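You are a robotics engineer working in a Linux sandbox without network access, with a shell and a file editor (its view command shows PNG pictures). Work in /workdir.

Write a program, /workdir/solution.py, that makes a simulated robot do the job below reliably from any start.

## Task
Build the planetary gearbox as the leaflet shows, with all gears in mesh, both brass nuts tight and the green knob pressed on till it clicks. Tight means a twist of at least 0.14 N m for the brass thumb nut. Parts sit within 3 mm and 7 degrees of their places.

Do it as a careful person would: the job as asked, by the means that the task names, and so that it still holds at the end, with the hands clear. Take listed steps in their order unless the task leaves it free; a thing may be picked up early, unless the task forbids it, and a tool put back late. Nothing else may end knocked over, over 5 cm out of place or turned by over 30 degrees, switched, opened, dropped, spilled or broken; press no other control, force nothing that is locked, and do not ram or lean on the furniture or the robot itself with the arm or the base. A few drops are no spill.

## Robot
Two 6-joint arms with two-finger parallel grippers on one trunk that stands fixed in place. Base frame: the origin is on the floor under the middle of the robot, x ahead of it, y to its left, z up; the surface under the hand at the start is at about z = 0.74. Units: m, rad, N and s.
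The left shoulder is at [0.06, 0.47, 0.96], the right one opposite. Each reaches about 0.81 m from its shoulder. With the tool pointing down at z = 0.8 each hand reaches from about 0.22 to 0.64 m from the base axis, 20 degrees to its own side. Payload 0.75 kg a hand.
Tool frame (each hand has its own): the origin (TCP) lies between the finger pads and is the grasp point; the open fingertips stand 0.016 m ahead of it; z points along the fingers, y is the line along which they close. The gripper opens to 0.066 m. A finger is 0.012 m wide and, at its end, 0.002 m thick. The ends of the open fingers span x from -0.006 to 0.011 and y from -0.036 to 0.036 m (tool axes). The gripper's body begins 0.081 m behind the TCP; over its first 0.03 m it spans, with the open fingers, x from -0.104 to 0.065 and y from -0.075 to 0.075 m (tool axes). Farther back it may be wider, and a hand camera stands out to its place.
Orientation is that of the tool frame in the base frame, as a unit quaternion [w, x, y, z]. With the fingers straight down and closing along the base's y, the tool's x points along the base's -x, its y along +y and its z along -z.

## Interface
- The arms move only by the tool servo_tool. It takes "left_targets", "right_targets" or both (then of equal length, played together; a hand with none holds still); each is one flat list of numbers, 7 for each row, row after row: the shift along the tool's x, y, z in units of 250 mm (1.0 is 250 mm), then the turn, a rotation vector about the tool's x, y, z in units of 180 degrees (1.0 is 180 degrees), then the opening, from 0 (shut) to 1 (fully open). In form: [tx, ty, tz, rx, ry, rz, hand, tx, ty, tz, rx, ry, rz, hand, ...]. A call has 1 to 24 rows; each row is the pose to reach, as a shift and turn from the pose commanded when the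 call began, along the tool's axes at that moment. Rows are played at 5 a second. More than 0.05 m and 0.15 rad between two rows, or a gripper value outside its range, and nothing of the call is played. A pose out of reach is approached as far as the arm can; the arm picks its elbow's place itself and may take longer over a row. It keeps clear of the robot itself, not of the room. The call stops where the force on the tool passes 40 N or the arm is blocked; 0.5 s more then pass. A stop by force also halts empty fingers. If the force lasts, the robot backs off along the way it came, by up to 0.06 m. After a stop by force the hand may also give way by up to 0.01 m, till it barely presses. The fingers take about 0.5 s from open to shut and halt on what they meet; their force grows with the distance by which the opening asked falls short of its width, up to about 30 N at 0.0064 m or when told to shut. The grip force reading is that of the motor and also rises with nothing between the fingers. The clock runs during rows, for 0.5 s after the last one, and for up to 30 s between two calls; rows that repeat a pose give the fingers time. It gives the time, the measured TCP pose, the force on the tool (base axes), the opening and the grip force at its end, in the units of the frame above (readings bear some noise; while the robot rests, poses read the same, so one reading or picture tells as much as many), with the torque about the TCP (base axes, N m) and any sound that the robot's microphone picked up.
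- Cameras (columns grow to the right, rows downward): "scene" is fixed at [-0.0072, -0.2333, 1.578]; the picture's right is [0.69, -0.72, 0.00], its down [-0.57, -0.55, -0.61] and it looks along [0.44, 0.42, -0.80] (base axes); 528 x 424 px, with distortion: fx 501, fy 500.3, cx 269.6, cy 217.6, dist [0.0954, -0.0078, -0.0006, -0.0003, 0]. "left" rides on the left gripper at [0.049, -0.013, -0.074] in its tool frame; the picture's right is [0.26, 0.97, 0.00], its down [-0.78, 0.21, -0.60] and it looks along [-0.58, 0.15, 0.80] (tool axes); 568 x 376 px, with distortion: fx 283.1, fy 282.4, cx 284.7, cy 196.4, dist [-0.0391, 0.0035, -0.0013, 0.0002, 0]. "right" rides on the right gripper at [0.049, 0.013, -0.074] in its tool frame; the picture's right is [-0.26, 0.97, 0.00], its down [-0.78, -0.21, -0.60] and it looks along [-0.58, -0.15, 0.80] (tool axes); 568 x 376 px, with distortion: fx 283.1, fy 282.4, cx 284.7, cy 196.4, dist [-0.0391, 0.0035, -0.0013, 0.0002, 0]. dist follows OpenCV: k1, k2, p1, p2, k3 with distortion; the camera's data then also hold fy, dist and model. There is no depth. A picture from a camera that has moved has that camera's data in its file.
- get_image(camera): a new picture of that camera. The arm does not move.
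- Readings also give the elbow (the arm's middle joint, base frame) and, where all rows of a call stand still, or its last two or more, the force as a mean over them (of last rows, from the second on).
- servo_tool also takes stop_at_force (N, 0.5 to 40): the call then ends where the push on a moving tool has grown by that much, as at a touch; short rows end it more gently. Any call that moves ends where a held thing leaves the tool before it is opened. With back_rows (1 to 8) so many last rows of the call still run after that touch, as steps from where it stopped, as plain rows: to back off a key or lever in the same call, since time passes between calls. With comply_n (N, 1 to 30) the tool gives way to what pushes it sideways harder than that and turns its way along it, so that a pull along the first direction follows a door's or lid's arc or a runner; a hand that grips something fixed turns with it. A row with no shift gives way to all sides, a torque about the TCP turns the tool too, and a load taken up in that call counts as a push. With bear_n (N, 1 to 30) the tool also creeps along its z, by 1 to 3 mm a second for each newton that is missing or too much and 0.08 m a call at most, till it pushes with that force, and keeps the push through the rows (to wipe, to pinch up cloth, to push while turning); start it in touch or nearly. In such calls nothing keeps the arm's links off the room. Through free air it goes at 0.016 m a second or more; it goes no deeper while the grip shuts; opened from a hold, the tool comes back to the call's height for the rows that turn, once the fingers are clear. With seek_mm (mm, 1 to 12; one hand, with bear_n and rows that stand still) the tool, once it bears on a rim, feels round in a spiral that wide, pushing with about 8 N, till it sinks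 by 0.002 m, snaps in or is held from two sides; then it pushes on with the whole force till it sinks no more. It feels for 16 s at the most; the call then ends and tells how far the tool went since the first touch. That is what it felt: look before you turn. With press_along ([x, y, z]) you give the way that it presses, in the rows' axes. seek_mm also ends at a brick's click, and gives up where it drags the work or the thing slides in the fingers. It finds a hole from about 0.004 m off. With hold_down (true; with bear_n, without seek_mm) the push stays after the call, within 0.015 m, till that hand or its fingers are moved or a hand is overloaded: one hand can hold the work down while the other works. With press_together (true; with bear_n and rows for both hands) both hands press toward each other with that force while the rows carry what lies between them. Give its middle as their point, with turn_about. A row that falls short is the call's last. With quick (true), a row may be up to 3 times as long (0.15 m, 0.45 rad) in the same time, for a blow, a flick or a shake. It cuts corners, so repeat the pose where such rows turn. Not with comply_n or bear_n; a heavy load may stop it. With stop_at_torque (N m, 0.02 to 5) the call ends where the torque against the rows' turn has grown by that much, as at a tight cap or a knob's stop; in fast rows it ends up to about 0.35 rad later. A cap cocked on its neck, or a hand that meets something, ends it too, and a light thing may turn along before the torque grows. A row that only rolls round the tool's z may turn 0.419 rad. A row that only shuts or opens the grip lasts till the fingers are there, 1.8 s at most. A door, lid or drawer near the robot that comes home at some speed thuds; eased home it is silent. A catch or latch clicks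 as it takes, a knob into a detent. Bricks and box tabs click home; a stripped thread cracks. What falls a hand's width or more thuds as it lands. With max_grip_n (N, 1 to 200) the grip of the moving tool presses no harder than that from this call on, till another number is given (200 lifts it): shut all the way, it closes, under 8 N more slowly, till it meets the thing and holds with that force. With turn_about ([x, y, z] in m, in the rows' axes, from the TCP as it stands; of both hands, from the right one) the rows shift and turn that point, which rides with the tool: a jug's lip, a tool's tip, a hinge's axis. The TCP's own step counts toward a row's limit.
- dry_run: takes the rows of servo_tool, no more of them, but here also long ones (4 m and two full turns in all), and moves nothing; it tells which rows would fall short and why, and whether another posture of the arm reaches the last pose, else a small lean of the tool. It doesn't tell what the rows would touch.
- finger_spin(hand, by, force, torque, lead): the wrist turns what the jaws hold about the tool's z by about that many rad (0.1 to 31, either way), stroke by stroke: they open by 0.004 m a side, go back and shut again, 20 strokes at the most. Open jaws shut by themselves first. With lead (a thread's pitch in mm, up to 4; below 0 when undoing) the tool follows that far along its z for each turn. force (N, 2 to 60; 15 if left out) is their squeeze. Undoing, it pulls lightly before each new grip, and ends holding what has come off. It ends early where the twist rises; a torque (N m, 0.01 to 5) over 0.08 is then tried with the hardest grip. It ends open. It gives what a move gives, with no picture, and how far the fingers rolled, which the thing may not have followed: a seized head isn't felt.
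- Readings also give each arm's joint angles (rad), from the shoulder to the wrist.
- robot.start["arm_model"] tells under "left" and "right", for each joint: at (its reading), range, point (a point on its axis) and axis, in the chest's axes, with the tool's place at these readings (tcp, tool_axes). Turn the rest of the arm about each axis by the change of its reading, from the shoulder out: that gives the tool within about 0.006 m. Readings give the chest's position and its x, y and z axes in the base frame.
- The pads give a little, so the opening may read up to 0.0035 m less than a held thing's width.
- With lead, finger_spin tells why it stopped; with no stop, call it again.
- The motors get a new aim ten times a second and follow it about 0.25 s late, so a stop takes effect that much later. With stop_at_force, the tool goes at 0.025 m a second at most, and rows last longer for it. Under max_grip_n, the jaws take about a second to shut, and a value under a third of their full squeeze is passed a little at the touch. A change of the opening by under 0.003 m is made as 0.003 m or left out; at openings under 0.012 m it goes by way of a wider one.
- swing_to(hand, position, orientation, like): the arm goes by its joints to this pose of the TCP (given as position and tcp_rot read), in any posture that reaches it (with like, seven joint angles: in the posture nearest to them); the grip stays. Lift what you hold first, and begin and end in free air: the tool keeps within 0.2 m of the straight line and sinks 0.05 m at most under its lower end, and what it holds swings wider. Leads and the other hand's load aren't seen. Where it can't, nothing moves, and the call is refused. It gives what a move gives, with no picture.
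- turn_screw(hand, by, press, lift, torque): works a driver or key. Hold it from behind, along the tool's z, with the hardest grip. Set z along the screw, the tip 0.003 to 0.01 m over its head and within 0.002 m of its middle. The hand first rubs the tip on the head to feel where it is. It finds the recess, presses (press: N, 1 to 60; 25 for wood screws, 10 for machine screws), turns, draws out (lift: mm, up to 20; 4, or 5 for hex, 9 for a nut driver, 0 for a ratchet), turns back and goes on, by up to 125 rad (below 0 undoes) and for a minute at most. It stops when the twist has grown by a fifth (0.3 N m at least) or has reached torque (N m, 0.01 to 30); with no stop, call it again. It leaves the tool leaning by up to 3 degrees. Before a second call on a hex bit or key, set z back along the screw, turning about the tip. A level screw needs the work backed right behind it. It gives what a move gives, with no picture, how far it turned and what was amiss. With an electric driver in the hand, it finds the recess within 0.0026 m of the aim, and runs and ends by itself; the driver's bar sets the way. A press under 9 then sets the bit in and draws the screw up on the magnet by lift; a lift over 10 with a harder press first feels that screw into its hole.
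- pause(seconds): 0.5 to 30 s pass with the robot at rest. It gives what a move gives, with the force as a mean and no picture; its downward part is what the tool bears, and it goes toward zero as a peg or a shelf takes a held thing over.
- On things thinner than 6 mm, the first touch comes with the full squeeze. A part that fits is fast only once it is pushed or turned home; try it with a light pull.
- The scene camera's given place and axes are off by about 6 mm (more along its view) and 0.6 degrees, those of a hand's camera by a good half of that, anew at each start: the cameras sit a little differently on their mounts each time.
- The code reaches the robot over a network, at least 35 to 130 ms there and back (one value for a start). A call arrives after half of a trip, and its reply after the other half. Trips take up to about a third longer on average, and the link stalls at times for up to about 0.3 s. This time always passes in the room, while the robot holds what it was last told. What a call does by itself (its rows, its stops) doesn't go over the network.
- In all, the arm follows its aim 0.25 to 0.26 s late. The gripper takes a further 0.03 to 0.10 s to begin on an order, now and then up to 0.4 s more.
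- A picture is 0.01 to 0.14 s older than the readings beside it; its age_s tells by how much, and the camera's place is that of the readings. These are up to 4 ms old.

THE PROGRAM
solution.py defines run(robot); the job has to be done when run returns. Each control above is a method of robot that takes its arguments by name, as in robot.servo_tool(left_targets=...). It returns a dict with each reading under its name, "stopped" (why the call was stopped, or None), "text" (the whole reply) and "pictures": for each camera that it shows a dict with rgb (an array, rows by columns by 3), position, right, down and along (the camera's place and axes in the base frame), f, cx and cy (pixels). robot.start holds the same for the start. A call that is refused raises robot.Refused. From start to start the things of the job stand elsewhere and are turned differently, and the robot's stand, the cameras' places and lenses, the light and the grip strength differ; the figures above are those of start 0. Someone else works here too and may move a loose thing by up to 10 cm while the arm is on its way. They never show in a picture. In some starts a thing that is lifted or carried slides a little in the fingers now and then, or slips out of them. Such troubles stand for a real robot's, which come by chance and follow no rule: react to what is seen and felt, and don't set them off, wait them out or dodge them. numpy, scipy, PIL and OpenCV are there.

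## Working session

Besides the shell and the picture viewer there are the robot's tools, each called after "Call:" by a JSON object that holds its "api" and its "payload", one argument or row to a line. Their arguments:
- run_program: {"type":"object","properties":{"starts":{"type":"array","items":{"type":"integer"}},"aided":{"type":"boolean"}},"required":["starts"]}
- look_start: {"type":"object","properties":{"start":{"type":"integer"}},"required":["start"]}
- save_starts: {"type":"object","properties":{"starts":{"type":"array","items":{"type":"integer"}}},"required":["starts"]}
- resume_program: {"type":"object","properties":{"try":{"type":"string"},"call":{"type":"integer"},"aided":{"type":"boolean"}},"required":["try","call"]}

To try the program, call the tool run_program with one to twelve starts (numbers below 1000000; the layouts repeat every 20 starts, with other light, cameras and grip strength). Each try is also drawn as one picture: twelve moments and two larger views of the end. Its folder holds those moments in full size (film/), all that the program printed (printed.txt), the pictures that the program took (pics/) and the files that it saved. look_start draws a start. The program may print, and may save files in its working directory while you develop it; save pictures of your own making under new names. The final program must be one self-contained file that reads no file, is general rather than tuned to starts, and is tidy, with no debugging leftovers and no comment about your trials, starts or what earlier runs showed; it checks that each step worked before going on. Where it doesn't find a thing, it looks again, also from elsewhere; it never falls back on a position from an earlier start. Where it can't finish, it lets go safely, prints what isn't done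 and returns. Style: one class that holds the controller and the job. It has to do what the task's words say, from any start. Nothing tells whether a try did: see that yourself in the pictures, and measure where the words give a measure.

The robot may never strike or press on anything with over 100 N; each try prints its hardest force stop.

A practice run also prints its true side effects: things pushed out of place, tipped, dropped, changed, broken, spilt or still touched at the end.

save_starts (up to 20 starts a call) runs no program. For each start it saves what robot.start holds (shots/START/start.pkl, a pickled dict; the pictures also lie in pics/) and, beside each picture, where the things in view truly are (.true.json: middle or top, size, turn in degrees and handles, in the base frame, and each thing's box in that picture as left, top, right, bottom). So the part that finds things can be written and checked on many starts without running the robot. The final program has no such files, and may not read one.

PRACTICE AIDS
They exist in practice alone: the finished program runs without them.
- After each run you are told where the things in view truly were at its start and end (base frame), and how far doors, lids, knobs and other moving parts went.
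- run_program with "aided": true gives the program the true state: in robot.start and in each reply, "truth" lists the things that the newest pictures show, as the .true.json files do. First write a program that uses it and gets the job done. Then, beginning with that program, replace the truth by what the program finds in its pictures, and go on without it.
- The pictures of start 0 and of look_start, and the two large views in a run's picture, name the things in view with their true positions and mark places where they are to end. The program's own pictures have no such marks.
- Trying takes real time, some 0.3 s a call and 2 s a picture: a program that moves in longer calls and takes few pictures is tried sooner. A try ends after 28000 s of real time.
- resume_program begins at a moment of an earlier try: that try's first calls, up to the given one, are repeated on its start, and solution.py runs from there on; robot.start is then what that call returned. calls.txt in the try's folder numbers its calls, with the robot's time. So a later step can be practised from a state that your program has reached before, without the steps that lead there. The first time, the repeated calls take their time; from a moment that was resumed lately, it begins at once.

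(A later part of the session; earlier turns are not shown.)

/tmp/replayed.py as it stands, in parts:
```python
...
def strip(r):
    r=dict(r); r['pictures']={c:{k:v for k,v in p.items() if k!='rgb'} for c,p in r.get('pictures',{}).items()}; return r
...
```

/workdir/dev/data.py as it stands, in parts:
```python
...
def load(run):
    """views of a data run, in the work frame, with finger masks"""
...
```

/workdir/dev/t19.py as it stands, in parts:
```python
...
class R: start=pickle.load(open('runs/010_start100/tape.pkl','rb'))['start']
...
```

View /workdir/v/a.png

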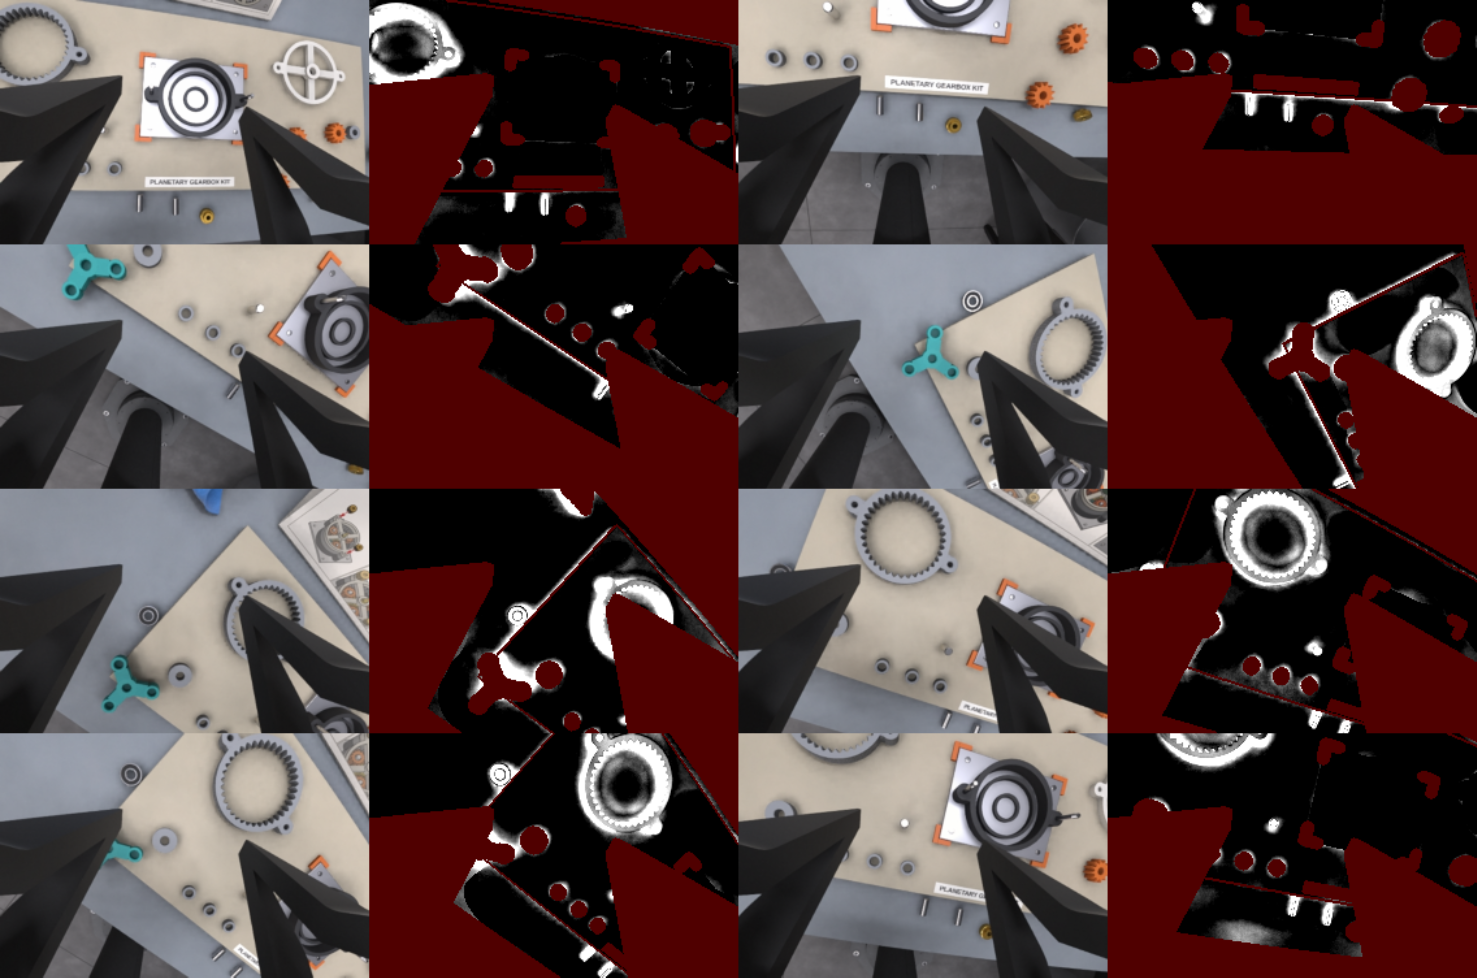

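```bash
cd /workdir; awk '/SNAP cover/{c++} c>=1' runs/035_start110/said.txt | grep -v "   reach\|  sees" | tr -s ' ' | cut -c1-190 | awk '/stroke/{n++; if(n%4!=1 && !/torque|force/) next} {print}' | head -130
```

```text
[754] SNAP cover
[758] inspect nut [0.54 0.56] err [ 0.3 -0.5 0.6] true [ -95. -150. 6.] tilt 4/0
[758] == nut right 15.00 0.26 True [-0.27 0.59 6.09]
[768] at [-0.35 -0.37 -0.45 0.24 -0.18 -0.09]
[769] shut 19.30 20.50 [-0.45 -0.32 -0.26 0.23 -0.19 -0.08]
[771] grip 19.30 [-0.51 0.38 -0.07 0.55 -0.49 0.06]
[771] place 0.16 True [ 0.38 -61.94 53.27] 14.51
[771] SNAP held nut
[775] in [0.88 0.82] 11.72 0.00 tilt 0.81 F -0.93 0
[777] in [-0.41 -0.75] 10.30 0.00 tilt 0.80 F -2.22 0
[779] in [ 0.28 -0.17] 6.80 -0.00 tilt 0.22 F 0.80 0
[781] in [ 0.14 -0.23] 7.01 -0.00 tilt 0.40 F 0.79 0
[783] in [ 0.05 -0.32] 7.24 -0.00 tilt 0.96 F 7.09 1
[785] in [-0.02 -0.36] 7.46 -0.00 tilt 1.29 F 5.82 2
[787] in [-0.07 -0.43] 7.57 -0.00 tilt 1.75 F 7.11 3
[789] in [-0.02 -0.45] 7.61 -0.00 tilt 2.08 F 5.83 4
[791] in [-0.02 -0.44] 7.60 -0.00 tilt 2.48 F 5.81 5
[793] in [-0.04 -0.47] 7.64 -0.00 tilt 2.35 F 0.49 0
[795] in [-0.03 -0.41] 7.61 -0.00 tilt 2.38 F 1.86 1
[797] in [-0.06 -0.43] 7.57 -0.00 tilt 2.47 F 2.20 2
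[799] in [-0.12 -0.52] 7.39 -0.00 tilt 2.63 F 9.44 3
[801] in [-0.14 -0.55] 7.42 -0.00 tilt 2.52 F 9.33 4
[803] in [-0.15 -0.53] 7.49 -0.00 tilt 2.32 F 9.24 5
[805] in [-0.19 -0.37] 7.59 -0.00 tilt 2.01 F 3.03 6
[807] in [-0.23 -0.42] 7.56 -0.00 tilt 2.04 F 8.50 7
[809] in [-0.2 -0.42] 7.58 -0.00 tilt 2.13 F 5.51 8
[811] in [-0.25 -0.38] 7.57 -0.00 tilt 2.11 F 4.57 9
[813] in [-0.19 -0.3 ] 7.47 -0.00 tilt 2.16 F 4.24 10
[815] in [-0.22 -0.31] 7.42 -0.00 tilt 2.00 F 2.77 11
[817] in [-0.22 -0.29] 7.37 -0.00 tilt 1.95 F 5.02 12
[819] in [-0.03 -0.01] 8.20 -0.00 tilt 0.28 F -4.72 0
[821] in [-0.16 0.02] 7.58 -0.00 tilt 0.57 F -2.10 0
[823] in [-0.07 -0.11] 7.06 -0.00 tilt 0.79 F 4.19 1
[825] in [-0.02 -0.14] 7.00 -0.00 tilt 1.00 F 3.06 2
[827] in [-0.02 -0.21] 6.90 -0.00 tilt 1.36 F 3.60 3
[829] in [-0.03 -0.22] 6.94 -0.00 tilt 1.36 F 0.46 0
[831] in [-0.06 -0.25] 6.93 -0.00 tilt 1.43 F 4.53 1
[833] in [-0.06 -0.3 ] 6.99 -0.00 tilt 1.57 F 0.49 0
[835] in [-0.04 -0.35] 7.01 -0.00 tilt 1.88 F 4.75 1
[837] in [-0.04 -0.57] 6.82 -0.00 tilt 2.13 F 8.13 2
[839] in [-0.11 -0.49] 7.01 -0.00 tilt 1.98 F 3.59 3
[841] in [-0.1 -0.51] 7.10 -0.00 tilt 2.11 F 9.22 4
[843] in [-0.11 -0.48] 7.17 -0.00 tilt 2.11 F 5.80 5
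[845] in [-0.19 -0.41] 7.20 -0.00 tilt 1.84 F 3.89 6
[847] in [-0.2 -0.4] 7.17 -0.00 tilt 1.90 F 4.45 7
[849] in [-0.21 -0.38] 7.15 -0.00 tilt 1.88 F 4.43 8
[851] in [-0.23 -0.38] 7.17 -0.00 tilt 1.78 F 5.55 9
[853] in [-0.22 -0.33] 7.11 -0.00 tilt 1.88 F 4.63 10
[855] in [-0.05 -0.3 ] 7.05 -0.00 tilt 1.79 F 4.23 11
[857] in [-0.18 -0.25] 7.03 -0.00 tilt 1.60 F 3.94 12
[857] SNAP in nut
[861] left 0.56 8.96 2.28 0.00 err [-0. 0.5 3.4] true [ 0. -62. 59.] tilt 2/0
[861] TROUBLE the nut is not seen in its place
[861] SNAP trouble
[866] inspect nut [0.62 0.64 0.63 0.12] err [-0.2 -0.3 0.2] true [ 0. -62. 59.] tilt 1/0
[866] left 0.24 5.73 1.33 0.00 err [-0.2 -0.3 0.2] true [ 0. -62. 59.] tilt 1/0
[866] SNAP on nut
[866] == screw right 144 -30.00
[877] stroke 144 19.40 0.23 [ 0.1 -1. -1.5] 7.60 5.66 true [ 0. -62. 59.] yaw -92.0 tilt 0
[914] stroke 144 19.40 0.29 [ 0. -0.6 -0.2] 6.00 4.05 true [ -1. -62. 58.] yaw 54.0 tilt 1
[954] stroke 144 19.30 0.18 [ 0.8 -1.6 -1.4] 4.40 2.35 true [ -1. -62. 56.] yaw -160.0 tilt 0
[989] stroke 144 19.40 0.24 [ 0.4 -1.3 -1.2] 2.80 0.80 true [ -1. -63. 54.] yaw -11.0 tilt 0
[1047] stroke 144 19.30 0.31 [-3.2 -0. -1. ] 1.20 -0.32 true [ -1. -63. 53.] yaw 26.0 tilt 0
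[1070] SNAP nut
[1076] inspect nut [0. 0.] err [40.2 85.8 6.5] true [-193. 35. -6.] tilt 140/180
[1088] inspect nut [0.61 0.58] err [ 0.7 -0.3 0.2] true [-193. 35. -6.] tilt 180/180
[1088] == nut right -45.00 6.69 False [0. 0. 8.5]
[1098] at [-0.21 1.24 0.27 -1.18 0. -0.67]
[1099] shut 19.40 20.50 [-0.08 0.79 0.52 -1.01 -0.04 -0.58]
[1101] grip 19.40 [-0.04 0.47 0.28 -1.22 0. 0.88]
[1101] place 4.55 False [-113.63 -140.75 11.23] 44.97
[1114] inspect nut [0.51 0.51] err [-0. -0.5 0.9] true [-109. -144. 10.] tilt 90/90
[1114] == nut right -49.58 1.66 True [ 1.14 -1.14 6.58]
[1123] at [-0.78 0.06 0.44 -0.57 1.14 0.54]
[1124] shut 19.60 20.50 [-0.7 0.07 0.55 -0.58 1.06 0.54]
[1126] grip 19.60 [-0.67 0.09 0.55 0.1 0.89 -0.06]
[1126] place 0.54 True [-0.42 61.65 53.55] 41.00
[1126] SNAP held nut
[1131] in [0.06 0.3 ] 13.82 -0.00 tilt 0.76 F -0.77 0
[1133] in [-0.52 -0.18] 11.61 0.00 tilt 0.73 F -0.71 0
[1135] in [-0.06 -0. ] 8.87 0.00 tilt 0.91 F -0.53 0
[1137] in [-0.42 -0.03] 8.32 0.00 tilt 0.68 F -0.51 0
[1139] in [ 0.03 -0.03] 6.51 0.00 tilt 0.98 F 0.96 0
[1141] in [-0.15 -0.09] 6.34 0.00 tilt 1.27 F 2.77 1
[1143] in [-0.19 -0.06] 6.19 0.00 tilt 1.64 F 3.51 2
[1145] in [-0.23 -0.04] 6.16 0.00 tilt 1.95 F 3.71 3
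[1145] SNAP in nut
[1149] left 0.65 4.26 3.75 0.00 err [-0.1 -0.3 -1. ] true [ 0. 63. 59.] tilt 4/0
[1149] SNAP on nut
[1149] == screw left 174 -15.00
[1171] stroke 174 19.20 0.10 [-0. -1. -0.2] 7.12 5.09 true [ 1. 62. 58.] yaw 101.0 tilt 0
[1203] stroke 174 19.40 0.12 [-0.1 -0.7 0. ] 5.18 3.33 true [ 0. 63. 57.] yaw 126.0 tilt 0
[1242] stroke 174 19.40 0.17 [-0.1 -0.8 0. ] 3.25 1.29 true [ 0. 63. 55.] yaw 152.0 tilt 0
[1284] stroke 174 19.60 0.02 [ 1.1 1. -0.5] 1.32 -0.28 true [ 0. 63. 53.] yaw 67.0 tilt 0
[1286] STOP left stopped in row 23 (left hand): the force on the tool passed its limit at 40 N (the reading [-0.78 0.77 1.25 0.14 0.94 -0.35] []
[1290] TROUBLE the nut is not on its stud
[1290] SNAP trouble
[1295] inspect nut [0.06 0.07 0.56 0.53] err [-0.2 0.6 1.5] true [-2. 68. 56.] tilt 6/3
[1295] left 7.19 3.76 6.13 0.00 err [-0.2 0.6 1.5] true [-2. 68. 56.] tilt 6/3
[1295] == nut left 9.12 0.27 True [-0.5 -0.41 6.09]
[1303] at [ 0.3 -0.1 -0.03 0.13 -0.19 -0.1 ]
[1304] shut 19.40 20.50 [ 0.28 0.11 0.15 0.07 -0.35 -0.22]
[1306] grip 19.20 [ 0.04 0.05 -0.21 -0.47 0.52 0.26]
[1306] place 0.16 True [ 0.55 61.95 53.55] 15.42
[1306] SNAP held nut
[1307] STOP left stopped in row 5 (left hand): the force on the tool passed its limit at 40 N (the readings [-0.64 0.88 0.96 -0.24 1.33 -1.31] []
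[1309] STOP left stopped in row 7 (left hand): the held thing left the tool; the commanded pose is now the [-0.66 0.81 1. -0.21 1.27 -1.65] []
[1309] TROUBLE the nut slipped out of the fingers
[1309] SNAP trouble
[1326] inspect nut [0.16 0.2 0.19] err [ 2.2 52.9 -1. ] true [ 48. -42. 55.] tilt 15/2
[1331] inspect nut [0.04 0.11] err [ 23.1 -10.9 -46.2] true [ 48. -42. 55.] tilt 64/2
[1337] inspect nut [0.1 0.15 0.13] err [-19.1 60.2 -35.2] true [ 48. -42. 55.] tilt 77/2
[1341] inspect nut [0. 0.01] err [-141.9 -106.9 -45.8] true [ 48. -42. 55.] tilt 55/2
[1346] inspect nut [0. 0.] err [-151.1 49.8 -59.1] true [-3. 71. 59.] tilt 140/2
[1351] inspect nut [0. 0.] err [ -57.3 -306.9 -57.3] true [ 48. -42. 55.] tilt 54/2
[1387] inspect nut [0.17 0.23 0.17] err [ 13.6 60.5 -18.4] true [ 48. -42. 55.] tilt 68/2
[1428] inspect nut [0.01 0.03] err [ 40.4 33.8 -42.3] true [ 49. -43. 54.] tilt 147/3
[1432] inspect nut [0.01 0.02] err [ 26. 21.9 -45. ] true [ 47. -43. 55.] tilt 22/2
[1436] inspect nut [0.09 0.17 0.13] err [ 27.6 -50.6 -37. ] true [-3. 74. 59.] tilt 81/2
[1436] TROUBLE the nut is nowhere to be seen
[1436] SNAP trouble
[1452] inspect nut [0.13 0.17] err [-11.6 59.2 -39.8] true [ 42. -41. 55.] tilt 37/2
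[1456] inspect nut [0.01 0.03] err [ 42.8 33.4 -43. ] true [ 42. -41. 55.] tilt 148/2
[1460] inspect nut [0. 0.02] err [ 30.9 21.6 -47.7] true [ 42. -41. 55.] tilt 30/2
[1464] inspect nut [0.01 0.19 0.14] err [ 25.6 -52. -31.2] true [-3. 75. 59.] tilt 82/2
[1500] inspect nut [0.11 0.19 0.14] err [ 9.7 38.2 3.6] true [ 40. -41. 55.] tilt 72/2
[1506] inspect nut [0.02 0.07] err [ 21.7 69.3 -42.6] true [ 40. -41. 55.] tilt 35/2
[1544] inspect nut [0.01 0.04] err [ 23.3 22. -40.6] true [ 40. -41. 55.] tilt 94/2
[1548] inspect nut [0.09 0.19 0.16] err [ 1.7 52.8 2.3] true [ 40. -41. 55.] tilt 83/2
[1552] inspect nut [0.09 0.15] err [ -5.5 -33.2 -6.6] true [-3. 75. 59.] tilt 39/2
```

```bash
cd /workdir; for r in 102 104 106 107 109 110; do echo == $r; grep "stroke\|== screw\|TROUBLE the nut\|STOP" runs/035_start$r/said.txt | tr -s ' ' | awk '/stroke/{ s=$0; sub(/.*\] /,"",s); match($0,/\] [-0-9.]+ [-0-9.]+ true/); split(substr($0,RSTART+2,RLENGTH-7),a," "); if(a[1]>2.3 && !/torque|force/) next} {print}' | cut -c1-150 | head -48; done
```

```text
== 102
[729] == screw left 138 -20.00
[909] stroke 138 19.50 0.03 [0.7 0.6 0.3] 2.23 1.13 true [ 0. -62. 54.] yaw -94.0 tilt 0
[919] stroke 138 19.50 0.11 [0.3 1.1 0.1] 1.85 0.75 true [ 0. -62. 53.] yaw 129.0 tilt 0
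[926] stroke 138 19.50 0.22 [-0.1 -1.5 -0.3] 1.47 0.41 true [ 0. -62. 53.] yaw 120.0 tilt 0
[941] stroke 138 19.50 0.26 [ 1.3 1.4 -0.6] 1.08 0.30 true [ 0. -62. 53.] yaw 118.0 tilt 0
[948] stroke 138 19.30 0.25 [ 1.3 1.6 -0.3] 0.70 0.20 true [ 0. -62. 53.] yaw 116.0 tilt 0
[955] stroke 138 19.00 0.16 [ 1.4 2.2 -0.1] 0.32 0.21 true [ -1. -62. 54.] yaw 115.0 tilt 0
[1016] == screw left 270 -0.00
[1117] STOP left stopped in row 3 (left hand): the torque grew by the amount asked; the commanded pose is n [-0.74 0.69 1.36 0.05 1.13 -2.66] []
[1117] stroke 12 torque grew by 19.20 -0.12 [ 0.1 0.3 -0.3] 1.60 -0.29 true [ 1. 63. 53.] yaw 158.0 tilt 0
[1122] stroke 36 19.00 0.13 [0. 0.7 0. ] 1.57 -0.37 true [ 1. 63. 54.] yaw 137.0 tilt 0
[1135] STOP left stopped in row 3 (left hand): the torque grew by the amount asked; the commanded pose is n [-0.74 0.68 1.36 0.02 1.12 -2.72] []
[1135] stroke 6 torque grew by 19.50 -0.16 [-0.1 0.1 -0.2] 1.47 -0.44 true [ 1. 63. 53.] yaw 142.0 tilt 0
[1140] stroke 36 19.00 0.19 [ 0.4 -0.5 0.2] 0 -0.47 true [ 1. 63. 53.] yaw 137.0 tilt 0
[1152] stroke 36 19.00 0.16 [ 0.1 0.6 -0.1] -0.10 -0.45 true [ 1. 63. 53.] yaw 136.0 tilt 0
[1163] stroke 36 19.00 0.16 [-0.1 -0.7 -0.4] -0.10 -0.45 true [ 0. 63. 53.] yaw 136.0 tilt 0
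== 104
[938] == screw right 138 -30.00
[1071] stroke 138 19.10 0.21 [ 0.8 -0.5 -0.2] 2.23 0.28 true [ 0. -62. 54.] yaw 96.0 tilt 0
[1078] stroke 138 19.60 0.27 [-0.4 0.5 -0.2] 1.85 -0.11 true [ 0. -62. 53.] yaw -17.0 tilt 0
[1085] stroke 138 19.30 0.15 [-0.9 1.2 0. ] 1.47 -0.31 true [ 0. -62. 53.] yaw -19.0 tilt 0
[1092] stroke 138 19.10 0.36 [-0.2 0. -0.1] 1.08 -0.44 true [ 0. -62. 53.] yaw -20.0 tilt 0
[1099] stroke 138 19.10 0.33 [0.1 0. 0.1] 0.70 -0.40 true [ 0. -62. 53.] yaw -22.0 tilt 0
[1106] stroke 138 19.10 0.08 [-1.1 0.8 -0. ] 0.32 -0.37 true [ 0. -62. 53.] yaw -23.0 tilt 0
[1210] == screw left 102 -35.00
[1338] stroke 102 19.30 0.25 [-0.2 -0.1 -0.1] 2.22 0.33 true [ 0. 62. 54.] yaw 88.0 tilt 0
[1343] stroke 102 19.10 0.20 [-0.3 -0.3 -0.2] 1.93 0.05 true [ 0. 62. 53.] yaw -13.0 tilt 0
[1352] stroke 102 19.30 0.29 [-0. 1.5 -0.1] 1.65 -0.14 true [ 0. 62. 53.] yaw -47.0 tilt 0
[1357] stroke 102 19.30 0.29 [-0.5 0. 0.1] 1.37 -0.18 true [ 0. 62. 53.] yaw -51.0 tilt 0
[1366] stroke 102 19.30 0.28 [0.2 0.5 0.1] 1.08 -0.19 true [ 0. 62. 53.] yaw -52.0 tilt 0
[1371] stroke 102 19.30 0.29 [0.1 0.7 0.1] 0.80 -0.22 true [ 0. 62. 53.] yaw -53.0 tilt 0
[1376] stroke 102 19.30 0.27 [0.4 1.1 0.4] 0.52 -0.21 true [ 0. 62. 53.] yaw -54.0 tilt 0
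[1385] stroke 102 19.30 0.28 [-0.4 0.5 0.3] 0.23 -0.24 true [ 0. 62. 53.] yaw -55.0 tilt 0
== 106
[743] == screw left 156 -30.00
[866] stroke 156 19.50 0.23 [-0.8 0.6 -0.8] 1.97 0.27 true [-1. 63. 53.] yaw -94.0 tilt 0
[873] stroke 156 19.20 0.27 [-0.3 1.8 -0.4] 1.53 -0.16 true [ 0. 63. 53.] yaw -101.0 tilt 0
[880] STOP left stopped in row 5 (left hand): the held thing left the tool; the commanded pose is now the [-0.29 0.98 0.86 -0.59 1.29 1.71] []
[880] stroke 156 ): the held thi 0.00 0.07 [ 4.5 13.2 -0.2] 1.10 -0.16 true [-1. 61. 53.] yaw -102.0 tilt 0
[892] stroke 156 19.40 0.35 [-0. -0.3 0.5] 0.67 -0.40 true [ 1. 62. 53.] yaw -104.0 tilt 0
[899] stroke 156 19.40 0.32 [-1.9 -3.2 0.5] 0.23 -0.12 true [ 1. 62. 53.] yaw -105.0 tilt 0
[986] == screw left 78 -35.00
[1222] stroke 78 19.60 0.22 [ 0.5 0.3 -0.1] 2.18 1.14 true [ 0. -63. 54.] yaw 162.0 tilt 0
[1231] stroke 78 19.60 0.16 [-0. 0.7 -0.2] 1.97 0.90 true [ -1. -62. 54.] yaw 85.0 tilt 0
[1236] stroke 78 19.20 -0.09 [ 0.1 0.3 -0. ] 1.75 0.66 true [ -1. -63. 53.] yaw 18.0 tilt 0
[1241] stroke 78 19.40 -0.21 [0. 0.4 0.2] 1.53 0.48 true [ -1. -63. 53.] yaw 14.0 tilt 0
[1246] stroke 78 19.40 0.22 [ 0.4 -0.7 0.5] 1.32 0.43 true [ -1. -62. 53.] yaw 14.0 tilt 0
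[1251] stroke 78 19.40 0.24 [ 0.8 -0.1 0.2] 1.10 0.41 true [ -1. -62. 53.] yaw 13.0 tilt 0
[1256] stroke 78 19.40 0.24 [0.4 0.1 0.5] 0.88 0.38 true [ -1. -63. 53.] yaw 12.0 tilt 0
[1265] stroke 78 19.40 0.21 [-0.3 0.6 0.4] 0.67 0.41 true [ -1. -62. 53.] yaw 11.0 tilt 0
[1270] stroke 78 19.40 0.31 [0.1 0.5 0.2] 0.45 0.47 true [ -1. -62. 53.] yaw 10.0 tilt 0
[1275] stroke 78 19.40 0.17 [-0.1 -0.5 0.6] 0.23 0.41 true [ -1. -62. 53.] yaw 10.0 tilt 0
[1280] stroke 78 19.40 0.21 [0. 1.7 0.3] 0.02 0.35 true [ -1. -62. 53.] yaw 9.0 tilt 0
== 107
[940] == screw left 126 -35.00
[945] TROUBLE the nut is not on its stud
[950] == screw left 126 -35.00
[1106] stroke 126 19.40 0.22 [ 0.1 -0. -0.5] 2.00 0.29 true [ 0. 63. 53.] yaw 49.0 tilt 0
[1113] stroke 126 19.60 0.33 [ 0.4 1.8 -0.1] 1.65 -0.01 true [ 1. 62. 53.] yaw 11.0 tilt 0
[1120] stroke 126 19.60 0.31 [0.3 0.5 0.2] 1.30 -0.03 true [ 1. 62. 53.] yaw 10.0 tilt 0
[1127] stroke 126 19.60 0.26 [-0.1 0.6 0.3] 0.95 -0.03 true [ 1. 62. 53.] yaw 8.0 tilt 0
[1134] stroke 126 19.40 -0.06 [0. 0.9 0.1] 0.60 -0.02 true [ 0. 63. 53.] yaw 7.0 tilt 0
[1141] stroke 126 19.40 0.11 [0.9 1.8 0.2] 0.25 -0.00 true [ 1. 62. 53.] yaw 6.0 tilt 0
[1187] == screw left 48 -40.00
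[1188] STOP right stopped in row 3 (right hand): the force on the tool passed its limit at 40 N (the reading [ 0.77 1.01 0.72 -0.21 0.85 -2.8 ] []
[1208] TROUBLE the nut is not on its stud
[1216] == screw left 48 -40.00
[1475] stroke 48 19.40 0.14 [0.3 0.3 0. ] 2.27 0.90 true [ 0. -62. 54.] yaw 160.0 tilt 0
[1480] stroke 48 19.40 0.11 [ 0.4 0.4 -0.1] 2.13 0.85 true [ 0. -62. 54.] yaw 112.0 tilt 0
[1485] stroke 48 19.20 0.10 [ 0.2 0.1 -0.3] 2.00 0.64 true [ 0. -62. 54.] yaw 65.0 tilt 0
[1490] stroke 48 19.20 0.14 [ 0.2 0.2 -0. ] 1.87 0.46 true [ 0. -62. 54.] yaw 17.0 tilt 0
[1495] stroke 48 19.40 0.23 [ 0.4 0.3 -0. ] 1.73 0.34 true [ 0. -62. 53.] yaw -30.0 tilt 0
[1510] stroke 48 19.40 0.22 [ 0.5 0.2 -0. ] 1.60 0.16 true [ 0. -62. 53.] yaw -41.0 tilt 0
[1519] stroke 48 19.40 0.05 [0.6 0.4 0.6] 1.47 0.07 true [ 0. -62. 53.] yaw -42.0 tilt 0
[1524] stroke 48 19.40 0.08 [0.1 0.4 0.1] 1.33 0.11 true [ 0. -62. 53.] yaw -43.0 tilt 0
[1529] stroke 48 19.40 0.22 [-0.1 0.8 0.2] 1.20 0.20 true [ 0. -62. 53.] yaw -44.0 tilt 0
[1534] stroke 48 19.40 0.32 [ 0.2 0.8 -0. ] 1.07 0.17 true [ 0. -62. 53.] yaw -44.0 tilt 0
[1539] stroke 48 19.60 0.22 [0.2 0.2 0. ] 0.93 0.14 true [ 0. -62. 53.] yaw -45.0 tilt 0
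[1555] stroke 48 19.60 0.06 [-0.2 0.6 0.2] 0.80 0.13 true [ 0. -62. 53.] yaw -46.0 tilt 0
[1560] stroke 48 19.60 0.12 [0. 0.4 0.2] 0.67 0.07 true [ 0. -62. 53.] yaw -46.0 tilt 0
[1570] stroke 48 19.60 0.16 [0.4 0.2 0. ] 0.53 0.14 true [ 0. -62. 53.] yaw -47.0 tilt 0
[1575] stroke 48 19.60 0.22 [0.1 0.7 0.2] 0.40 0.14 true [ 0. -62. 53.] yaw -47.0 tilt 0
[1580] stroke 48 19.60 0.26 [-0.2 1.2 0.4] 0.27 0.06 true [ 0. -62. 53.] yaw -48.0 tilt 0
[1585] stroke 48 19.60 0.24 [-0.2 1.2 -0. ] 0.13 0.05 true [ 0. -62. 53.] yaw -49.0 tilt 0
== 109
[760] == screw left 270 -0.00
[854] STOP left stopped in row 3 (left hand): the torque grew by the amount asked; the commanded pose is n [-0.81 0.77 1.2 0. 1.15 -2.78] []
[854] stroke 6 torque grew by 19.30 -0.13 [ 0.1 0. -0. ] 1.60 -0.29 true [-1. 63. 53.] yaw 162.0 tilt 0
[867] stroke 36 19.50 0.12 [ 0.3 -0.2 -0. ] 1.58 -0.41 true [-1. 63. 53.] yaw 149.0 tilt 0
[880] STOP left stopped in row 5 (left hand): the torque grew by the amount asked; the commanded pose is n [-0.81 0.77 1.2 0. 1.14 -2.53] []
[880] stroke 18 torque grew by 19.30 -0.13 [ 0.2 -0.8 -0.7] 1.48 -0.54 true [-1. 63. 53.] yaw 148.0 tilt 0
[892] stroke 36 19.50 0.20 [-0. -0.1 -0.2] 0 -0.60 true [-1. 63. 53.] yaw 148.0 tilt 0
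[897] stroke 36 19.50 0.21 [0. 0.7 1.1] -0.10 -0.61 true [-1. 63. 54.] yaw 147.0 tilt 0
[906] stroke 36 19.50 0.23 [ 0.3 0.4 -0.4] -0.10 -0.59 true [-1. 63. 53.] yaw 147.0 tilt 0
[949] == screw right 180 -15.00
[1050] STOP right stopped in row 4 (right hand): the force on the tool passed its limit at 40 N (the reading [ 0.78 0.95 0.88 0.22 1.36 -1.68] []
[1051] stroke 6 adings are from 19.40 -0.02 [-0.4 1. 2.6] 2.10 0.13 true [ -1. -61. 56.] yaw 123.0 tilt 1
[1057] stroke 180 19.50 0.19 [ 0.8 0.2 -0.1] 2.08 0.14 true [ -1. -62. 54.] yaw -56.0 tilt 0
[1064] stroke 180 19.30 0.29 [-1.7 3.4 1.3] 1.58 -0.14 true [ 0. -62. 53.] yaw -85.0 tilt 0
[1077] stroke 180 19.30 0.21 [-1.1 1. 0. ] 1.08 -0.19 true [ -1. -62. 53.] yaw -87.0 tilt 0
[1088] stroke 180 19.30 0.30 [-1.3 1.8 -0.1] 0.58 -0.19 true [ -1. -62. 53.] yaw -88.0 tilt 0
[1095] stroke 180 19.30 0.15 [-1.2 2.1 -0.2] 0.08 -0.23 true [ -1. -62. 53.] yaw -90.0 tilt 0
== 110
[861] TROUBLE the nut is not seen in its place
[866] == screw right 144 -30.00
[1011] stroke 144 19.30 0.25 [ 0.3 -1.5 -1. ] 2.00 -0.13 true [ -1. -63. 53.] yaw 62.0 tilt 0
[1035] stroke 144 19.10 0.30 [-3.8 0.6 -0.7] 1.60 -0.38 true [ -1. -63. 53.] yaw 28.0 tilt 0
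[1047] stroke 144 19.30 0.31 [-3.2 -0. -1. ] 1.20 -0.32 true [ -1. -63. 53.] yaw 26.0 tilt 0
[1059] stroke 144 19.30 0.13 [-0.5 -0.7 -0.3] 0.80 -0.31 true [ -1. -63. 53.] yaw 25.0 tilt 0
[1066] stroke 144 19.30 0.36 [-1.1 -0.5 -0.2] 0.40 -0.46 true [ -1. -62. 53.] yaw 23.0 tilt 0
[1149] == screw left 174 -15.00
[1256] stroke 174 19.60 0.09 [ 0.6 -1.1 -0. ] 2.28 0.36 true [ 0. 63. 54.] yaw 165.0 tilt 0
[1277] stroke 174 19.40 0.13 [ 0.8 0.8 -0.1] 1.80 -0.09 true [ 0. 63. 53.] yaw 69.0 tilt 0
[1284] stroke 174 19.60 0.02 [ 1.1 1. -0.5] 1.32 -0.28 true [ 0. 63. 53.] yaw 67.0 tilt 0
[1286] STOP left stopped in row 23 (left hand): the force on the tool passed its limit at 40 N (the reading [-0.78 0.77 1.25 0.14 0.94 -0.35] []
[1290] TROUBLE the nut is not on its stud
[1307] STOP left stopped in row 5 (left hand): the force on the tool passed its limit at 40 N (the readings [-0.64 0.88 0.96 -0.24 1.33 -1.31] []
[1309] STOP left stopped in row 7 (left hand): the held thing left the tool; the commanded pose is now the [-0.66 0.81 1. -0.21 1.27 -1.65] []
[1309] TROUBLE the nut slipped out of the fingers
[1436] TROUBLE the nut is nowhere to be seen
[1552] TROUBLE the nut is nowhere to be seen
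[1654] TROUBLE the nut is nowhere to be seen
[1760] TROUBLE the nut is nowhere to be seen
```

```bash
cd /workdir; cat > dev/t29.py <<'EOF'
# raw calls of a run: t29.py RUN FROM TO
import sys,glob,pickle,numpy as np
np.set_printoptions(precision=1,suppress=True,linewidth=200)
T=pickle.load(open(glob.glob(f'/workdir/runs/{sys.argv[1]}*')[0]+'/tape.pkl','rb'))
for i in range(int(sys.argv[2]),int(sys.argv[3])+1):
    n,k,r=T['log'][i-1]
    if isinstance(r,str): print(i,n,r); continue
    tr=[(t['name'].split()[-1][:4],(1000*np.array(t['centre'])).round().tolist(),t['yaw'],t['tilt']) for t in r.get('truth') or [] if any(w in t['name'] for w in sys.argv[4:])]
    if n=='get_image': print(i,n,tr); continue
    a='left' if 'left_targets' in k or k.get('hand')=='left' else 'right'
    rows=np.reshape(k.get(a+'_targets',[]),(-1,7))
    print(i,n,a,len(rows),{x:y for x,y in k.items() if 'targets' not in x and n=='servo_tool'},'pos',1000*np.array(r[a+'_position']),'F',r[a+'_contact_force'],'T',r[a+'_wrist_torque'],'w',r[a+'_width'],'o',rows[-1,6].round(2) if len(rows) else '',tr)
    if r['stopped']: print('    ',r['stopped'][:600])
EOF
python dev/t29.py 035_start110 1279 1292 nut housing; python dev/t29.py 035_start109 1046 1057 nut housing;  python dev/t29.py 035_start106 876 884 nut housing; python dev/t29.py 035_start107 1186 1190 nut
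```

```text
1279 servo_tool left 24 {} pos [480.7  86.4 817.8] F [-14.4, 16.9, 0.8] T [-0.31, -0.14, -0.05] w 0.0305 o 0.45 [('nut', [480.0, 83.0, 805.0], 69.0, 0), ('nut', [480.0, -41.0, 805.0], 24.0, 0), ('hous', [480.0, 21.0, 779.0], -90.0, 0)]
1280 servo_tool left 12 {} pos [481.7  85.6 819.5] F [-18.0, 20.8, 1.1] T [-0.23, -0.22, -0.14] w 0.0305 o 0.45 [('nut', [480.0, 83.0, 805.0], 69.0, 0), ('nut', [480.0, -41.0, 805.0], 24.0, 0), ('hous', [480.0, 21.0, 779.0], -90.0, 0)]
1281 get_image [('nut', [480.0, 83.0, 805.0], 69.0, 0), ('nut', [480.0, -41.0, 805.0], 24.0, 0), ('hous', [480.0, 21.0, 779.0], -90.0, 0)]
1282 servo_tool left 2 {} pos [482.2  84.5 819.5] F [-11.1, 12.4, 0.8] T [-0.07, -0.15, -0.11] w 0.0196 o 0.0 [('nut', [480.0, 83.0, 805.0], 69.0, 0), ('nut', [480.0, -41.0, 805.0], 24.0, 0), ('hous', [480.0, 21.0, 779.0], -90.0, 0)]
1283 servo_tool left 24 {} pos [480.   86.  816.6] F [-17.9, 14.3, 2.3] T [-0.17, -0.3, 0.21] w 0.0194 o 0.0 [('nut', [480.0, 83.0, 805.0], 67.0, 0), ('nut', [480.0, -41.0, 805.0], 24.0, 0), ('hous', [480.0, 21.0, 779.0], -90.0, 0)]
1284 servo_tool left 11 {} pos [481.9  86.1 816.9] F [-2.9, 0.6, 2.3] T [0.35, 0.37, 0.02] w 0.0196 o 0.0 [('nut', [480.0, 83.0, 805.0], 67.0, 0), ('nut', [480.0, -41.0, 805.0], 24.0, 0), ('hous', [480.0, 21.0, 779.0], -90.0, 0)]
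1285 servo_tool left 2 {} pos [482.2  86.6 816.6] F [-8.6, 5.7, 1.9] T [-0.11, -0.03, 0.1] w 0.0296 o 0.45 [('nut', [480.0, 83.0, 805.0], 67.0, 0), ('nut', [480.0, -41.0, 805.0], 24.0, 0), ('hous', [480.0, 21.0, 779.0], -90.0, 0)]
1286 servo_tool left 24 {} pos [474.   91.2 810.8] F [6.3, -7.3, 1.7] T [0.19, 0.31, 0.01] w 0.0293 o 0.45 [('nut', [481.0, 81.0, 805.0], 67.0, 0), ('nut', [481.0, -43.0, 805.0], 24.0, 0), ('hous', [481.0, 19.0, 779.0], -90.0, 0)]
     stopped in row 23 (left hand): the force on the tool passed its limit at 40 N (the readings are from after the stop); the commanded pose is now the measured one
1287 swing_to left 0 {} pos [474.1  91.2 810.8] F [0.8, -1.0, 0.1] T [-0.35, -0.28, -0.09] w 0.0293 o  [('nut', [481.0, 81.0, 805.0], 67.0, 0), ('nut', [481.0, -43.0, 805.0], 24.0, 0), ('hous', [481.0, 19.0, 779.0], -90.0, 0)]
1288 servo_tool left 9 {} pos [471.   92.7 813.7] F [9.3, -9.7, -20.5] T [-0.12, -0.51, -0.01] w 0.0302 o 0.45 [('nut', [477.0, 83.0, 808.0], 67.0, 2), ('nut', [477.0, -41.0, 808.0], 24.0, 2), ('hous', [478.0, 21.0, 782.0], -90.0, 2)]
1289 servo_tool left 22 {} pos [482.   84.3 848.1] F [4.9, -4.7, 4.8] T [0.26, 0.21, 0.1] w 0.0296 o 0.45 [('nut', [476.0, 90.0, 808.0], 75.0, 3), ('nut', [494.0, -33.0, 808.0], 32.0, 3), ('hous', [487.0, 29.0, 782.0], -81.0, 3)]
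1290 get_image [('nut', [476.0, 90.0, 808.0], 75.0, 3), ('nut', [494.0, -33.0, 808.0], 32.0, 3), ('hous', [487.0, 29.0, 782.0], -81.0, 3)]
1291 servo_tool left 11 {} pos [481.   84.1 882.4] F [15.0, -15.9, -2.3] T [0.04, 0.08, 0.01] w 0.0296 o 0.45 [('nut', [476.0, 90.0, 808.0], 75.0, 3), ('nut', [494.0, -33.0, 808.0], 32.0, 3), ('hous', [487.0, 29.0, 782.0], -81.0, 3)]
1292 servo_tool left 17 {} pos [476.3  94.7 859.9] F [6.1, -5.9, -6.5] T [0.03, -0.05, -0.05] w 0.0656 o 1.0 [('nut', [476.0, 90.0, 808.0], 75.0, 3), ('nut', [494.0, -33.0, 808.0], 32.0, 3), ('hous', [487.0, 29.0, 782.0], -81.0, 3)]
1046 servo_tool right 24 {} pos [428.1 -46.6 812.9] F [-15.2, -15.0, 2.0] T [0.14, -0.31, 0.0] w 0.0304 o 0.45 [('nut', [429.0, 82.0, 805.0], 147.0, 0), ('nut', [429.0, -42.0, 806.0], 127.0, 0), ('hous', [429.0, 20.0, 779.0], -90.0, 0)]
1047 servo_tool right 13 {} pos [430.1 -45.9 816.6] F [1.3, 0.1, 4.9] T [-0.08, 0.27, -0.03] w 0.0304 o 0.45 [('nut', [429.0, 82.0, 805.0], 147.0, 0), ('nut', [429.0, -42.0, 806.0], 127.0, 0), ('hous', [429.0, 20.0, 779.0], -90.0, 0)]
1048 get_image [('nut', [429.0, 82.0, 805.0], 147.0, 0), ('nut', [429.0, -42.0, 806.0], 127.0, 0), ('hous', [429.0, 20.0, 779.0], -90.0, 0)]
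1049 servo_tool right 2 {} pos [430.4 -45.5 815.7] F [-17.6, -17.4, 3.1] T [0.23, -0.56, -0.09] w 0.0194 o 0.0 [('nut', [429.0, 82.0, 805.0], 147.0, 0), ('nut', [429.0, -42.0, 806.0], 127.0, 0), ('hous', [429.0, 20.0, 779.0], -90.0, 0)]
1050 servo_tool right 24 {} pos [429.7 -45.3 815.9] F [-18.2, -17.6, -4.0] T [0.27, -0.13, -0.12] w 0.0194 o 0.0 [('nut', [429.0, 82.0, 806.0], 147.0, 0), ('nut', [429.0, -42.0, 806.0], 123.0, 0), ('hous', [429.0, 20.0, 779.0], -90.0, 0)]
     stopped in row 4 (right hand): the force on the tool passed its limit at 40 N (the readings are from after the stop); the commanded pose is now the measured one
1051 swing_to right 0 {} pos [429.8 -44.4 818.1] F [-18.6, -18.5, -5.1] T [0.09, -0.04, -0.02] w 0.0194 o  [('nut', [429.0, 83.0, 806.0], 147.0, 1), ('nut', [429.0, -41.0, 808.0], 123.0, 1), ('hous', [429.0, 20.0, 780.0], -90.0, 1)]
1052 servo_tool right 2 {} pos [429.9 -43.7 818.8] F [-3.4, -2.7, -1.7] T [-0.09, -0.13, -0.02] w 0.0304 o 0.45 [('nut', [429.0, 82.0, 805.0], 147.0, 0), ('nut', [429.0, -42.0, 806.0], 123.0, 0), ('hous', [429.0, 20.0, 779.0], -90.0, 0)]
1053 servo_tool right 8 {} pos [431.2 -45.3 816.5] F [-20.4, -20.6, 1.5] T [0.29, -0.18, -0.14] w 0.0304 o 0.45 [('nut', [429.0, 82.0, 805.0], 147.0, 0), ('nut', [429.0, -42.0, 806.0], 123.0, 0), ('hous', [429.0, 20.0, 779.0], -90.0, 0)]
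1054 get_image [('nut', [429.0, 82.0, 805.0], 147.0, 0), ('nut', [429.0, -42.0, 806.0], 123.0, 0), ('hous', [429.0, 20.0, 779.0], -90.0, 0)]
1055 servo_tool right 2 {} pos [431.2 -45.4 816.5] F [-6.6, -6.7, 4.1] T [0.07, -0.01, -0.03] w 0.0195 o 0.0 [('nut', [429.0, 82.0, 805.0], 147.0, 0), ('nut', [429.0, -42.0, 806.0], 123.0, 0), ('hous', [429.0, 20.0, 779.0], -90.0, 0)]
1056 servo_tool right 24 {} pos [433.2 -43.8 819.7] F [-9.2, -15.4, 0.8] T [0.28, -0.11, 0.08] w 0.0195 o 0.0 [('nut', [429.0, 82.0, 805.0], 147.0, 0), ('nut', [430.0, -42.0, 806.0], -8.0, 0), ('hous', [429.0, 20.0, 779.0], -90.0, 0)]
1057 servo_tool right 12 {} pos [433.9 -43.9 822.5] F [-10.7, -20.0, 0.9] T [0.34, 0.03, 0.19] w 0.0195 o 0.0 [('nut', [429.0, 82.0, 805.0], 147.0, 0), ('nut', [429.0, -42.0, 806.0], -56.0, 0), ('hous', [429.0, 20.0, 779.0], -90.0, 0)]
876 servo_tool left 9 {} pos [572.9 179.1 818.7] F [-19.8, 15.8, 2.8] T [0.16, -0.01, 0.0] w 0.0302 o 0.45 [('nut', [476.0, 5.0, 758.0], 83.0, 0), ('nut', [580.0, 183.0, 805.0], -101.0, 0), ('hous', [580.0, 121.0, 779.0], -90.0, 0)]
877 get_image [('nut', [476.0, 5.0, 758.0], 83.0, 0), ('nut', [580.0, 183.0, 805.0], -101.0, 0), ('hous', [580.0, 121.0, 779.0], -90.0, 0)]
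878 servo_tool left 2 {} pos [572.9 179.1 818.6] F [1.4, -0.9, 4.7] T [0.12, 0.3, 0.1] w 0.0195 o 0.0 [('nut', [476.0, 5.0, 758.0], 83.0, 0), ('nut', [580.0, 182.0, 805.0], -101.0, 0), ('hous', [580.0, 120.0, 779.0], -90.0, 0)]
879 servo_tool left 24 {} pos [583.2 197.8 828.8] F [-22.1, 8.3, 5.3] T [0.05, -0.23, 0.12] w 0.0185 o 0.0 [('nut', [476.0, 5.0, 758.0], 83.0, 0), ('nut', [580.0, 182.0, 805.0], -102.0, 0), ('hous', [580.0, 120.0, 779.0], -90.0, 0)]
880 servo_tool left 8 {} pos [588.9 202.3 830.4] F [0.3, 0.4, -0.2] T [-0.08, -0.07, 0.07] w 0.0 o 0.0 [('nut', [476.0, 5.0, 758.0], 83.0, 0), ('nut', [579.0, 181.0, 805.0], -102.0, 0), ('hous', [579.0, 119.0, 779.0], -90.0, 0)]
     stopped in row 5 (left hand): the held thing left the tool; the commanded pose is now the measured one
881 servo_tool left 2 {} pos [588.9 202.4 830.4] F [-4.3, 1.8, 0.0] T [-0.12, -0.11, 0.11] w 0.03 o 0.45 [('nut', [476.0, 5.0, 758.0], 83.0, 0), ('nut', [579.0, 181.0, 805.0], -102.0, 0), ('hous', [579.0, 119.0, 779.0], -90.0, 0)]
882 servo_tool left 10 {} pos [590.3 203.6 870. ] F [-3.9, 1.1, -8.4] T [-0.15, -0.29, 0.22] w 0.03 o 0.45 [('nut', [476.0, 5.0, 758.0], 83.0, 0), ('nut', [579.0, 181.0, 805.0], -102.0, 0), ('hous', [579.0, 119.0, 779.0], -90.0, 0)]
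883 servo_tool left 24 {} pos [573.5 186.9 858.5] F [-18.9, 13.8, -0.1] T [-0.28, -0.09, -0.09] w 0.03 o 0.45 [('nut', [476.0, 5.0, 758.0], 83.0, 0), ('nut', [579.0, 181.0, 805.0], -102.0, 0), ('hous', [579.0, 119.0, 779.0], -90.0, 0)]
884 servo_tool left 10 {} pos [576.2 177.5 851.5] F [2.5, -2.2, 4.7] T [0.12, 0.09, 0.04] w 0.03 o 0.45 [('nut', [476.0, 5.0, 758.0], 83.0, 0), ('nut', [579.0, 181.0, 805.0], -102.0, 0), ('hous', [579.0, 119.0, 779.0], -90.0, 0)]
1186 servo_tool right 11 {} pos [574.6  -6.2 846.9] F [-4.4, -4.9, -9.2] T [0.23, -0.29, 0.07] w 0.0253 o 0.38 [('nut', [581.0, 133.0, 805.0], 6.0, 0), ('nut', [581.0, 9.0, 811.0], -18.0, 0)]
1187 get_image [('nut', [581.0, 133.0, 805.0], 6.0, 0), ('nut', [581.0, 9.0, 811.0], -18.0, 0)]
1188 servo_tool right 24 {} pos [575.6 -10.4 857.8] F [-23.7, -22.5, 0.5] T [-0.26, 0.28, -0.14] w 0.0654 o 1.0 [('nut', [581.0, 133.0, 805.0], 6.0, 0), ('nut', [581.0, 9.0, 811.0], -18.0, 0)]
     stopped in row 3 (right hand): the force on the tool passed its limit at 40 N (the readings are from after the stop); the commanded pose is now the measured one
1189 swing_to right 0 {} pos [575.4  -9.6 858.1] F [-9.7, -9.0, -2.7] T [0.21, -0.24, 0.08] w 0.0654 o  [('nut', [581.0, 133.0, 805.0], 6.0, 0), ('nut', [581.0, 9.0, 811.0], -18.0, 0)]
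1190 servo_tool right 24 {} pos [ 485.7 -364.3 1017.3] F [18.1, 5.9, 4.8] T [-0.11, 0.17, 0.04] w 0.0654 o 1.0 [('nut', [581.0, 133.0, 805.0], 6.0, 0), ('nut', [581.0, 9.0, 811.0], -18.0, 0)]
```

```bash
cd /workdir; cat > dev/t30.py <<'EOF'
# roll torque at the end of each nut stroke
import sys,glob,pickle,re,numpy as np
from scipy.spatial.transform import Rotation as R
for run in sys.argv[1:]:
    d=glob.glob(f'/workdir/runs/{run}*')[0]; T=pickle.load(open(d+'/tape.pkl','rb')); out=''
    for l in open(d+'/said.txt'):
        if '== screw' in l: a=l.split()[3]; print(out); print(run,l.strip()); out=''
        if ' stroke ' in l and 'true' in l:
            i=int(l[1:l.index(']')]); left=float(re.search(r'\] +(-?[\d.]+) +-?[\d.]+ true',l).group(1))
            r=T['log'][i-1][2]; w,x,y,z=r[a+'_tcp_rot']; zh=R.from_quat([x,y,z,w]).as_matrix()[:,2]
            out+=f"{'|' if left<1.9 and '|' not in out else ''}{np.dot(r[a+'_wrist_torque'],zh):.2f}({np.linalg.norm(r[a+'_contact_force']):.0f}) "
    print(out)
EOF
python dev/t30.py 035_start102 035_start104 035_start106 035_start107 035_start109 035_start110
```

```text
035_start102 [729] == screw left 138 -20.00
-0.01(11) 0.04(30) -0.07(20) -0.07(33) -0.05(31) 0.01(21) 0.06(28) -0.02(20) 0.02(30) 0.00(25) -0.09(25) -0.00(32) -0.08(31) -0.05(32) 0.04(10) |-0.09(18) -0.09(35) -0.11(32) -0.17(30) -0.15(18) 
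035_start102 [1016] == screw left 270 -0.00
-0.10(14) -0.00(11) 0.03(2) -0.04(2) -0.01(4) -0.06(1) -0.04(4) -0.08(9) |0.13(5) -0.13(6) 0.16(8) -0.19(4) -0.18(19) -0.15(3) 

035_start104 [938] == screw right 138 -30.00
0.02(21) -0.03(27) -0.03(29) 0.01(29) 0.05(27) -0.01(27) -0.02(27) -0.01(5) 0.05(26) -0.02(29) -0.01(27) -0.05(28) -0.01(26) -0.08(7) 0.01(28) |-0.12(28) -0.18(11) -0.17(30) -0.14(29) -0.15(17) 
035_start104 [1210] == screw left 102 -35.00
0.02(16) -0.01(32) 0.01(22) 0.02(32) 0.06(28) 0.01(29) -0.01(27) 0.06(19) 0.05(25) -0.02(23) 0.02(23) 0.15(29) -0.10(28) 0.04(29) -0.07(11) -0.10(30) 0.04(23) 0.14(31) 0.02(21) -0.04(29) -0.00(28) |-0.23(31) -0.12(32) -0.13(32) -0.12(23) -0.12(32) -0.07(32) 

035_start106 [743] == screw left 156 -30.00
-0.15(30) 0.00(32) -0.06(20) -0.10(25) -0.02(4) -0.06(10) 0.07(30) -0.02(32) -0.06(26) -0.01(5) -0.04(30) -0.10(28) -0.05(31) -0.07(30) |-0.09(28) -0.01(1) -0.14(34) -0.15(33) 
035_start106 [986] == screw left 78 -35.00
0.07(24) 0.09(24) 0.03(35) 0.07(33) 0.07(11) 0.10(30) 0.08(28) -0.07(31) 0.03(24) -0.01(34) 0.08(32) 0.01(30) 0.01(32) -0.03(33) 0.05(30) 0.13(31) 0.11(36) 0.00(34) 0.15(30) 0.09(31) 0.03(32) 0.14(22) 0.05(26) 0.02(31) -0.03(33) 0.03(32) 0.01(29) |-0.11(11) -0.04(7) -0.11(20) -0.13(28) -0.06(22) 0.07(31) -0.11(25) -0.05(33) -0.01(19) 

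035_start107 [940] == screw left 126 -35.00

035_start107 [950] == screw left 126 -35.00
0.03(26) 0.01(27) 0.12(26) 0.03(26) 0.05(28) -0.02(29) 0.00(26) -0.01(27) 0.06(28) 0.01(17) -0.07(10) -0.00(25) 0.06(5) -0.02(9) 0.03(26) 0.02(30) -0.04(31) |-0.18(28) -0.14(30) -0.08(28) -0.08(15) -0.18(14) 
035_start107 [1187] == screw left 48 -40.00
0.10(25) 
035_start107 [1216] == screw left 48 -40.00
0.06(5) -0.07(25) -0.03(24) 0.07(20) 0.06(28) 0.01(15) 0.03(23) -0.02(26) -0.00(28) 0.08(26) 0.03(28) 0.08(7) 0.15(6) -0.00(23) -0.01(29) -0.06(29) 0.02(27) 0.08(27) 0.00(29) 0.03(29) -0.00(28) -0.03(30) 0.05(27) -0.00(27) -0.01(29) -0.01(31) 0.10(9) 0.10(25) 0.05(21) -0.01(15) 0.13(25) 0.07(24) 0.10(20) 0.04(28) 0.14(28) 0.08(18) -0.01(30) -0.05(27) 0.02(27) 0.06(28) 0.02(29) -0.01(29) |-0.04(19) -0.06(30) -0.14(31) -0.02(13) -0.07(27) -0.02(25) -0.13(29) -0.21(30) -0.01(18) -0.05(15) -0.03(20) -0.21(23) -0.00(29) -0.12(29) 

035_start109 [760] == screw left 270 -0.00
-0.01(12) -0.11(16) -0.03(5) 0.04(20) 0.01(1) -0.06(4) -0.01(12) 0.01(18) |0.13(9) -0.12(11) 0.13(4) -0.20(6) -0.21(10) -0.23(6) 
035_start109 [949] == screw right 180 -15.00
0.03(11) -0.02(30) -0.04(23) -0.02(9) -0.02(8) -0.04(23) 0.02(28) -0.00(26) -0.00(21) -0.01(9) -0.06(9) -0.00(27) -0.10(23) |-0.13(26) -0.12(23) -0.16(25) 0.01(24) 

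035_start110 [866] == screw right 144 -30.00
0.01(25) -0.11(10) -0.06(28) -0.07(18) -0.08(23) -0.04(20) -0.06(18) -0.03(19) -0.00(25) -0.07(22) 0.01(24) 0.02(23) -0.01(24) 0.04(27) -0.03(28) |-0.09(20) -0.16(26) -0.20(7) -0.15(28) 
035_start110 [1149] == screw left 174 -15.00
-0.07(6) -0.02(30) -0.06(27) -0.04(4) -0.02(29) -0.01(31) -0.07(18) -0.03(13) -0.05(7) -0.07(29) -0.00(28) -0.02(5) |-0.18(7) -0.14(4) 
```

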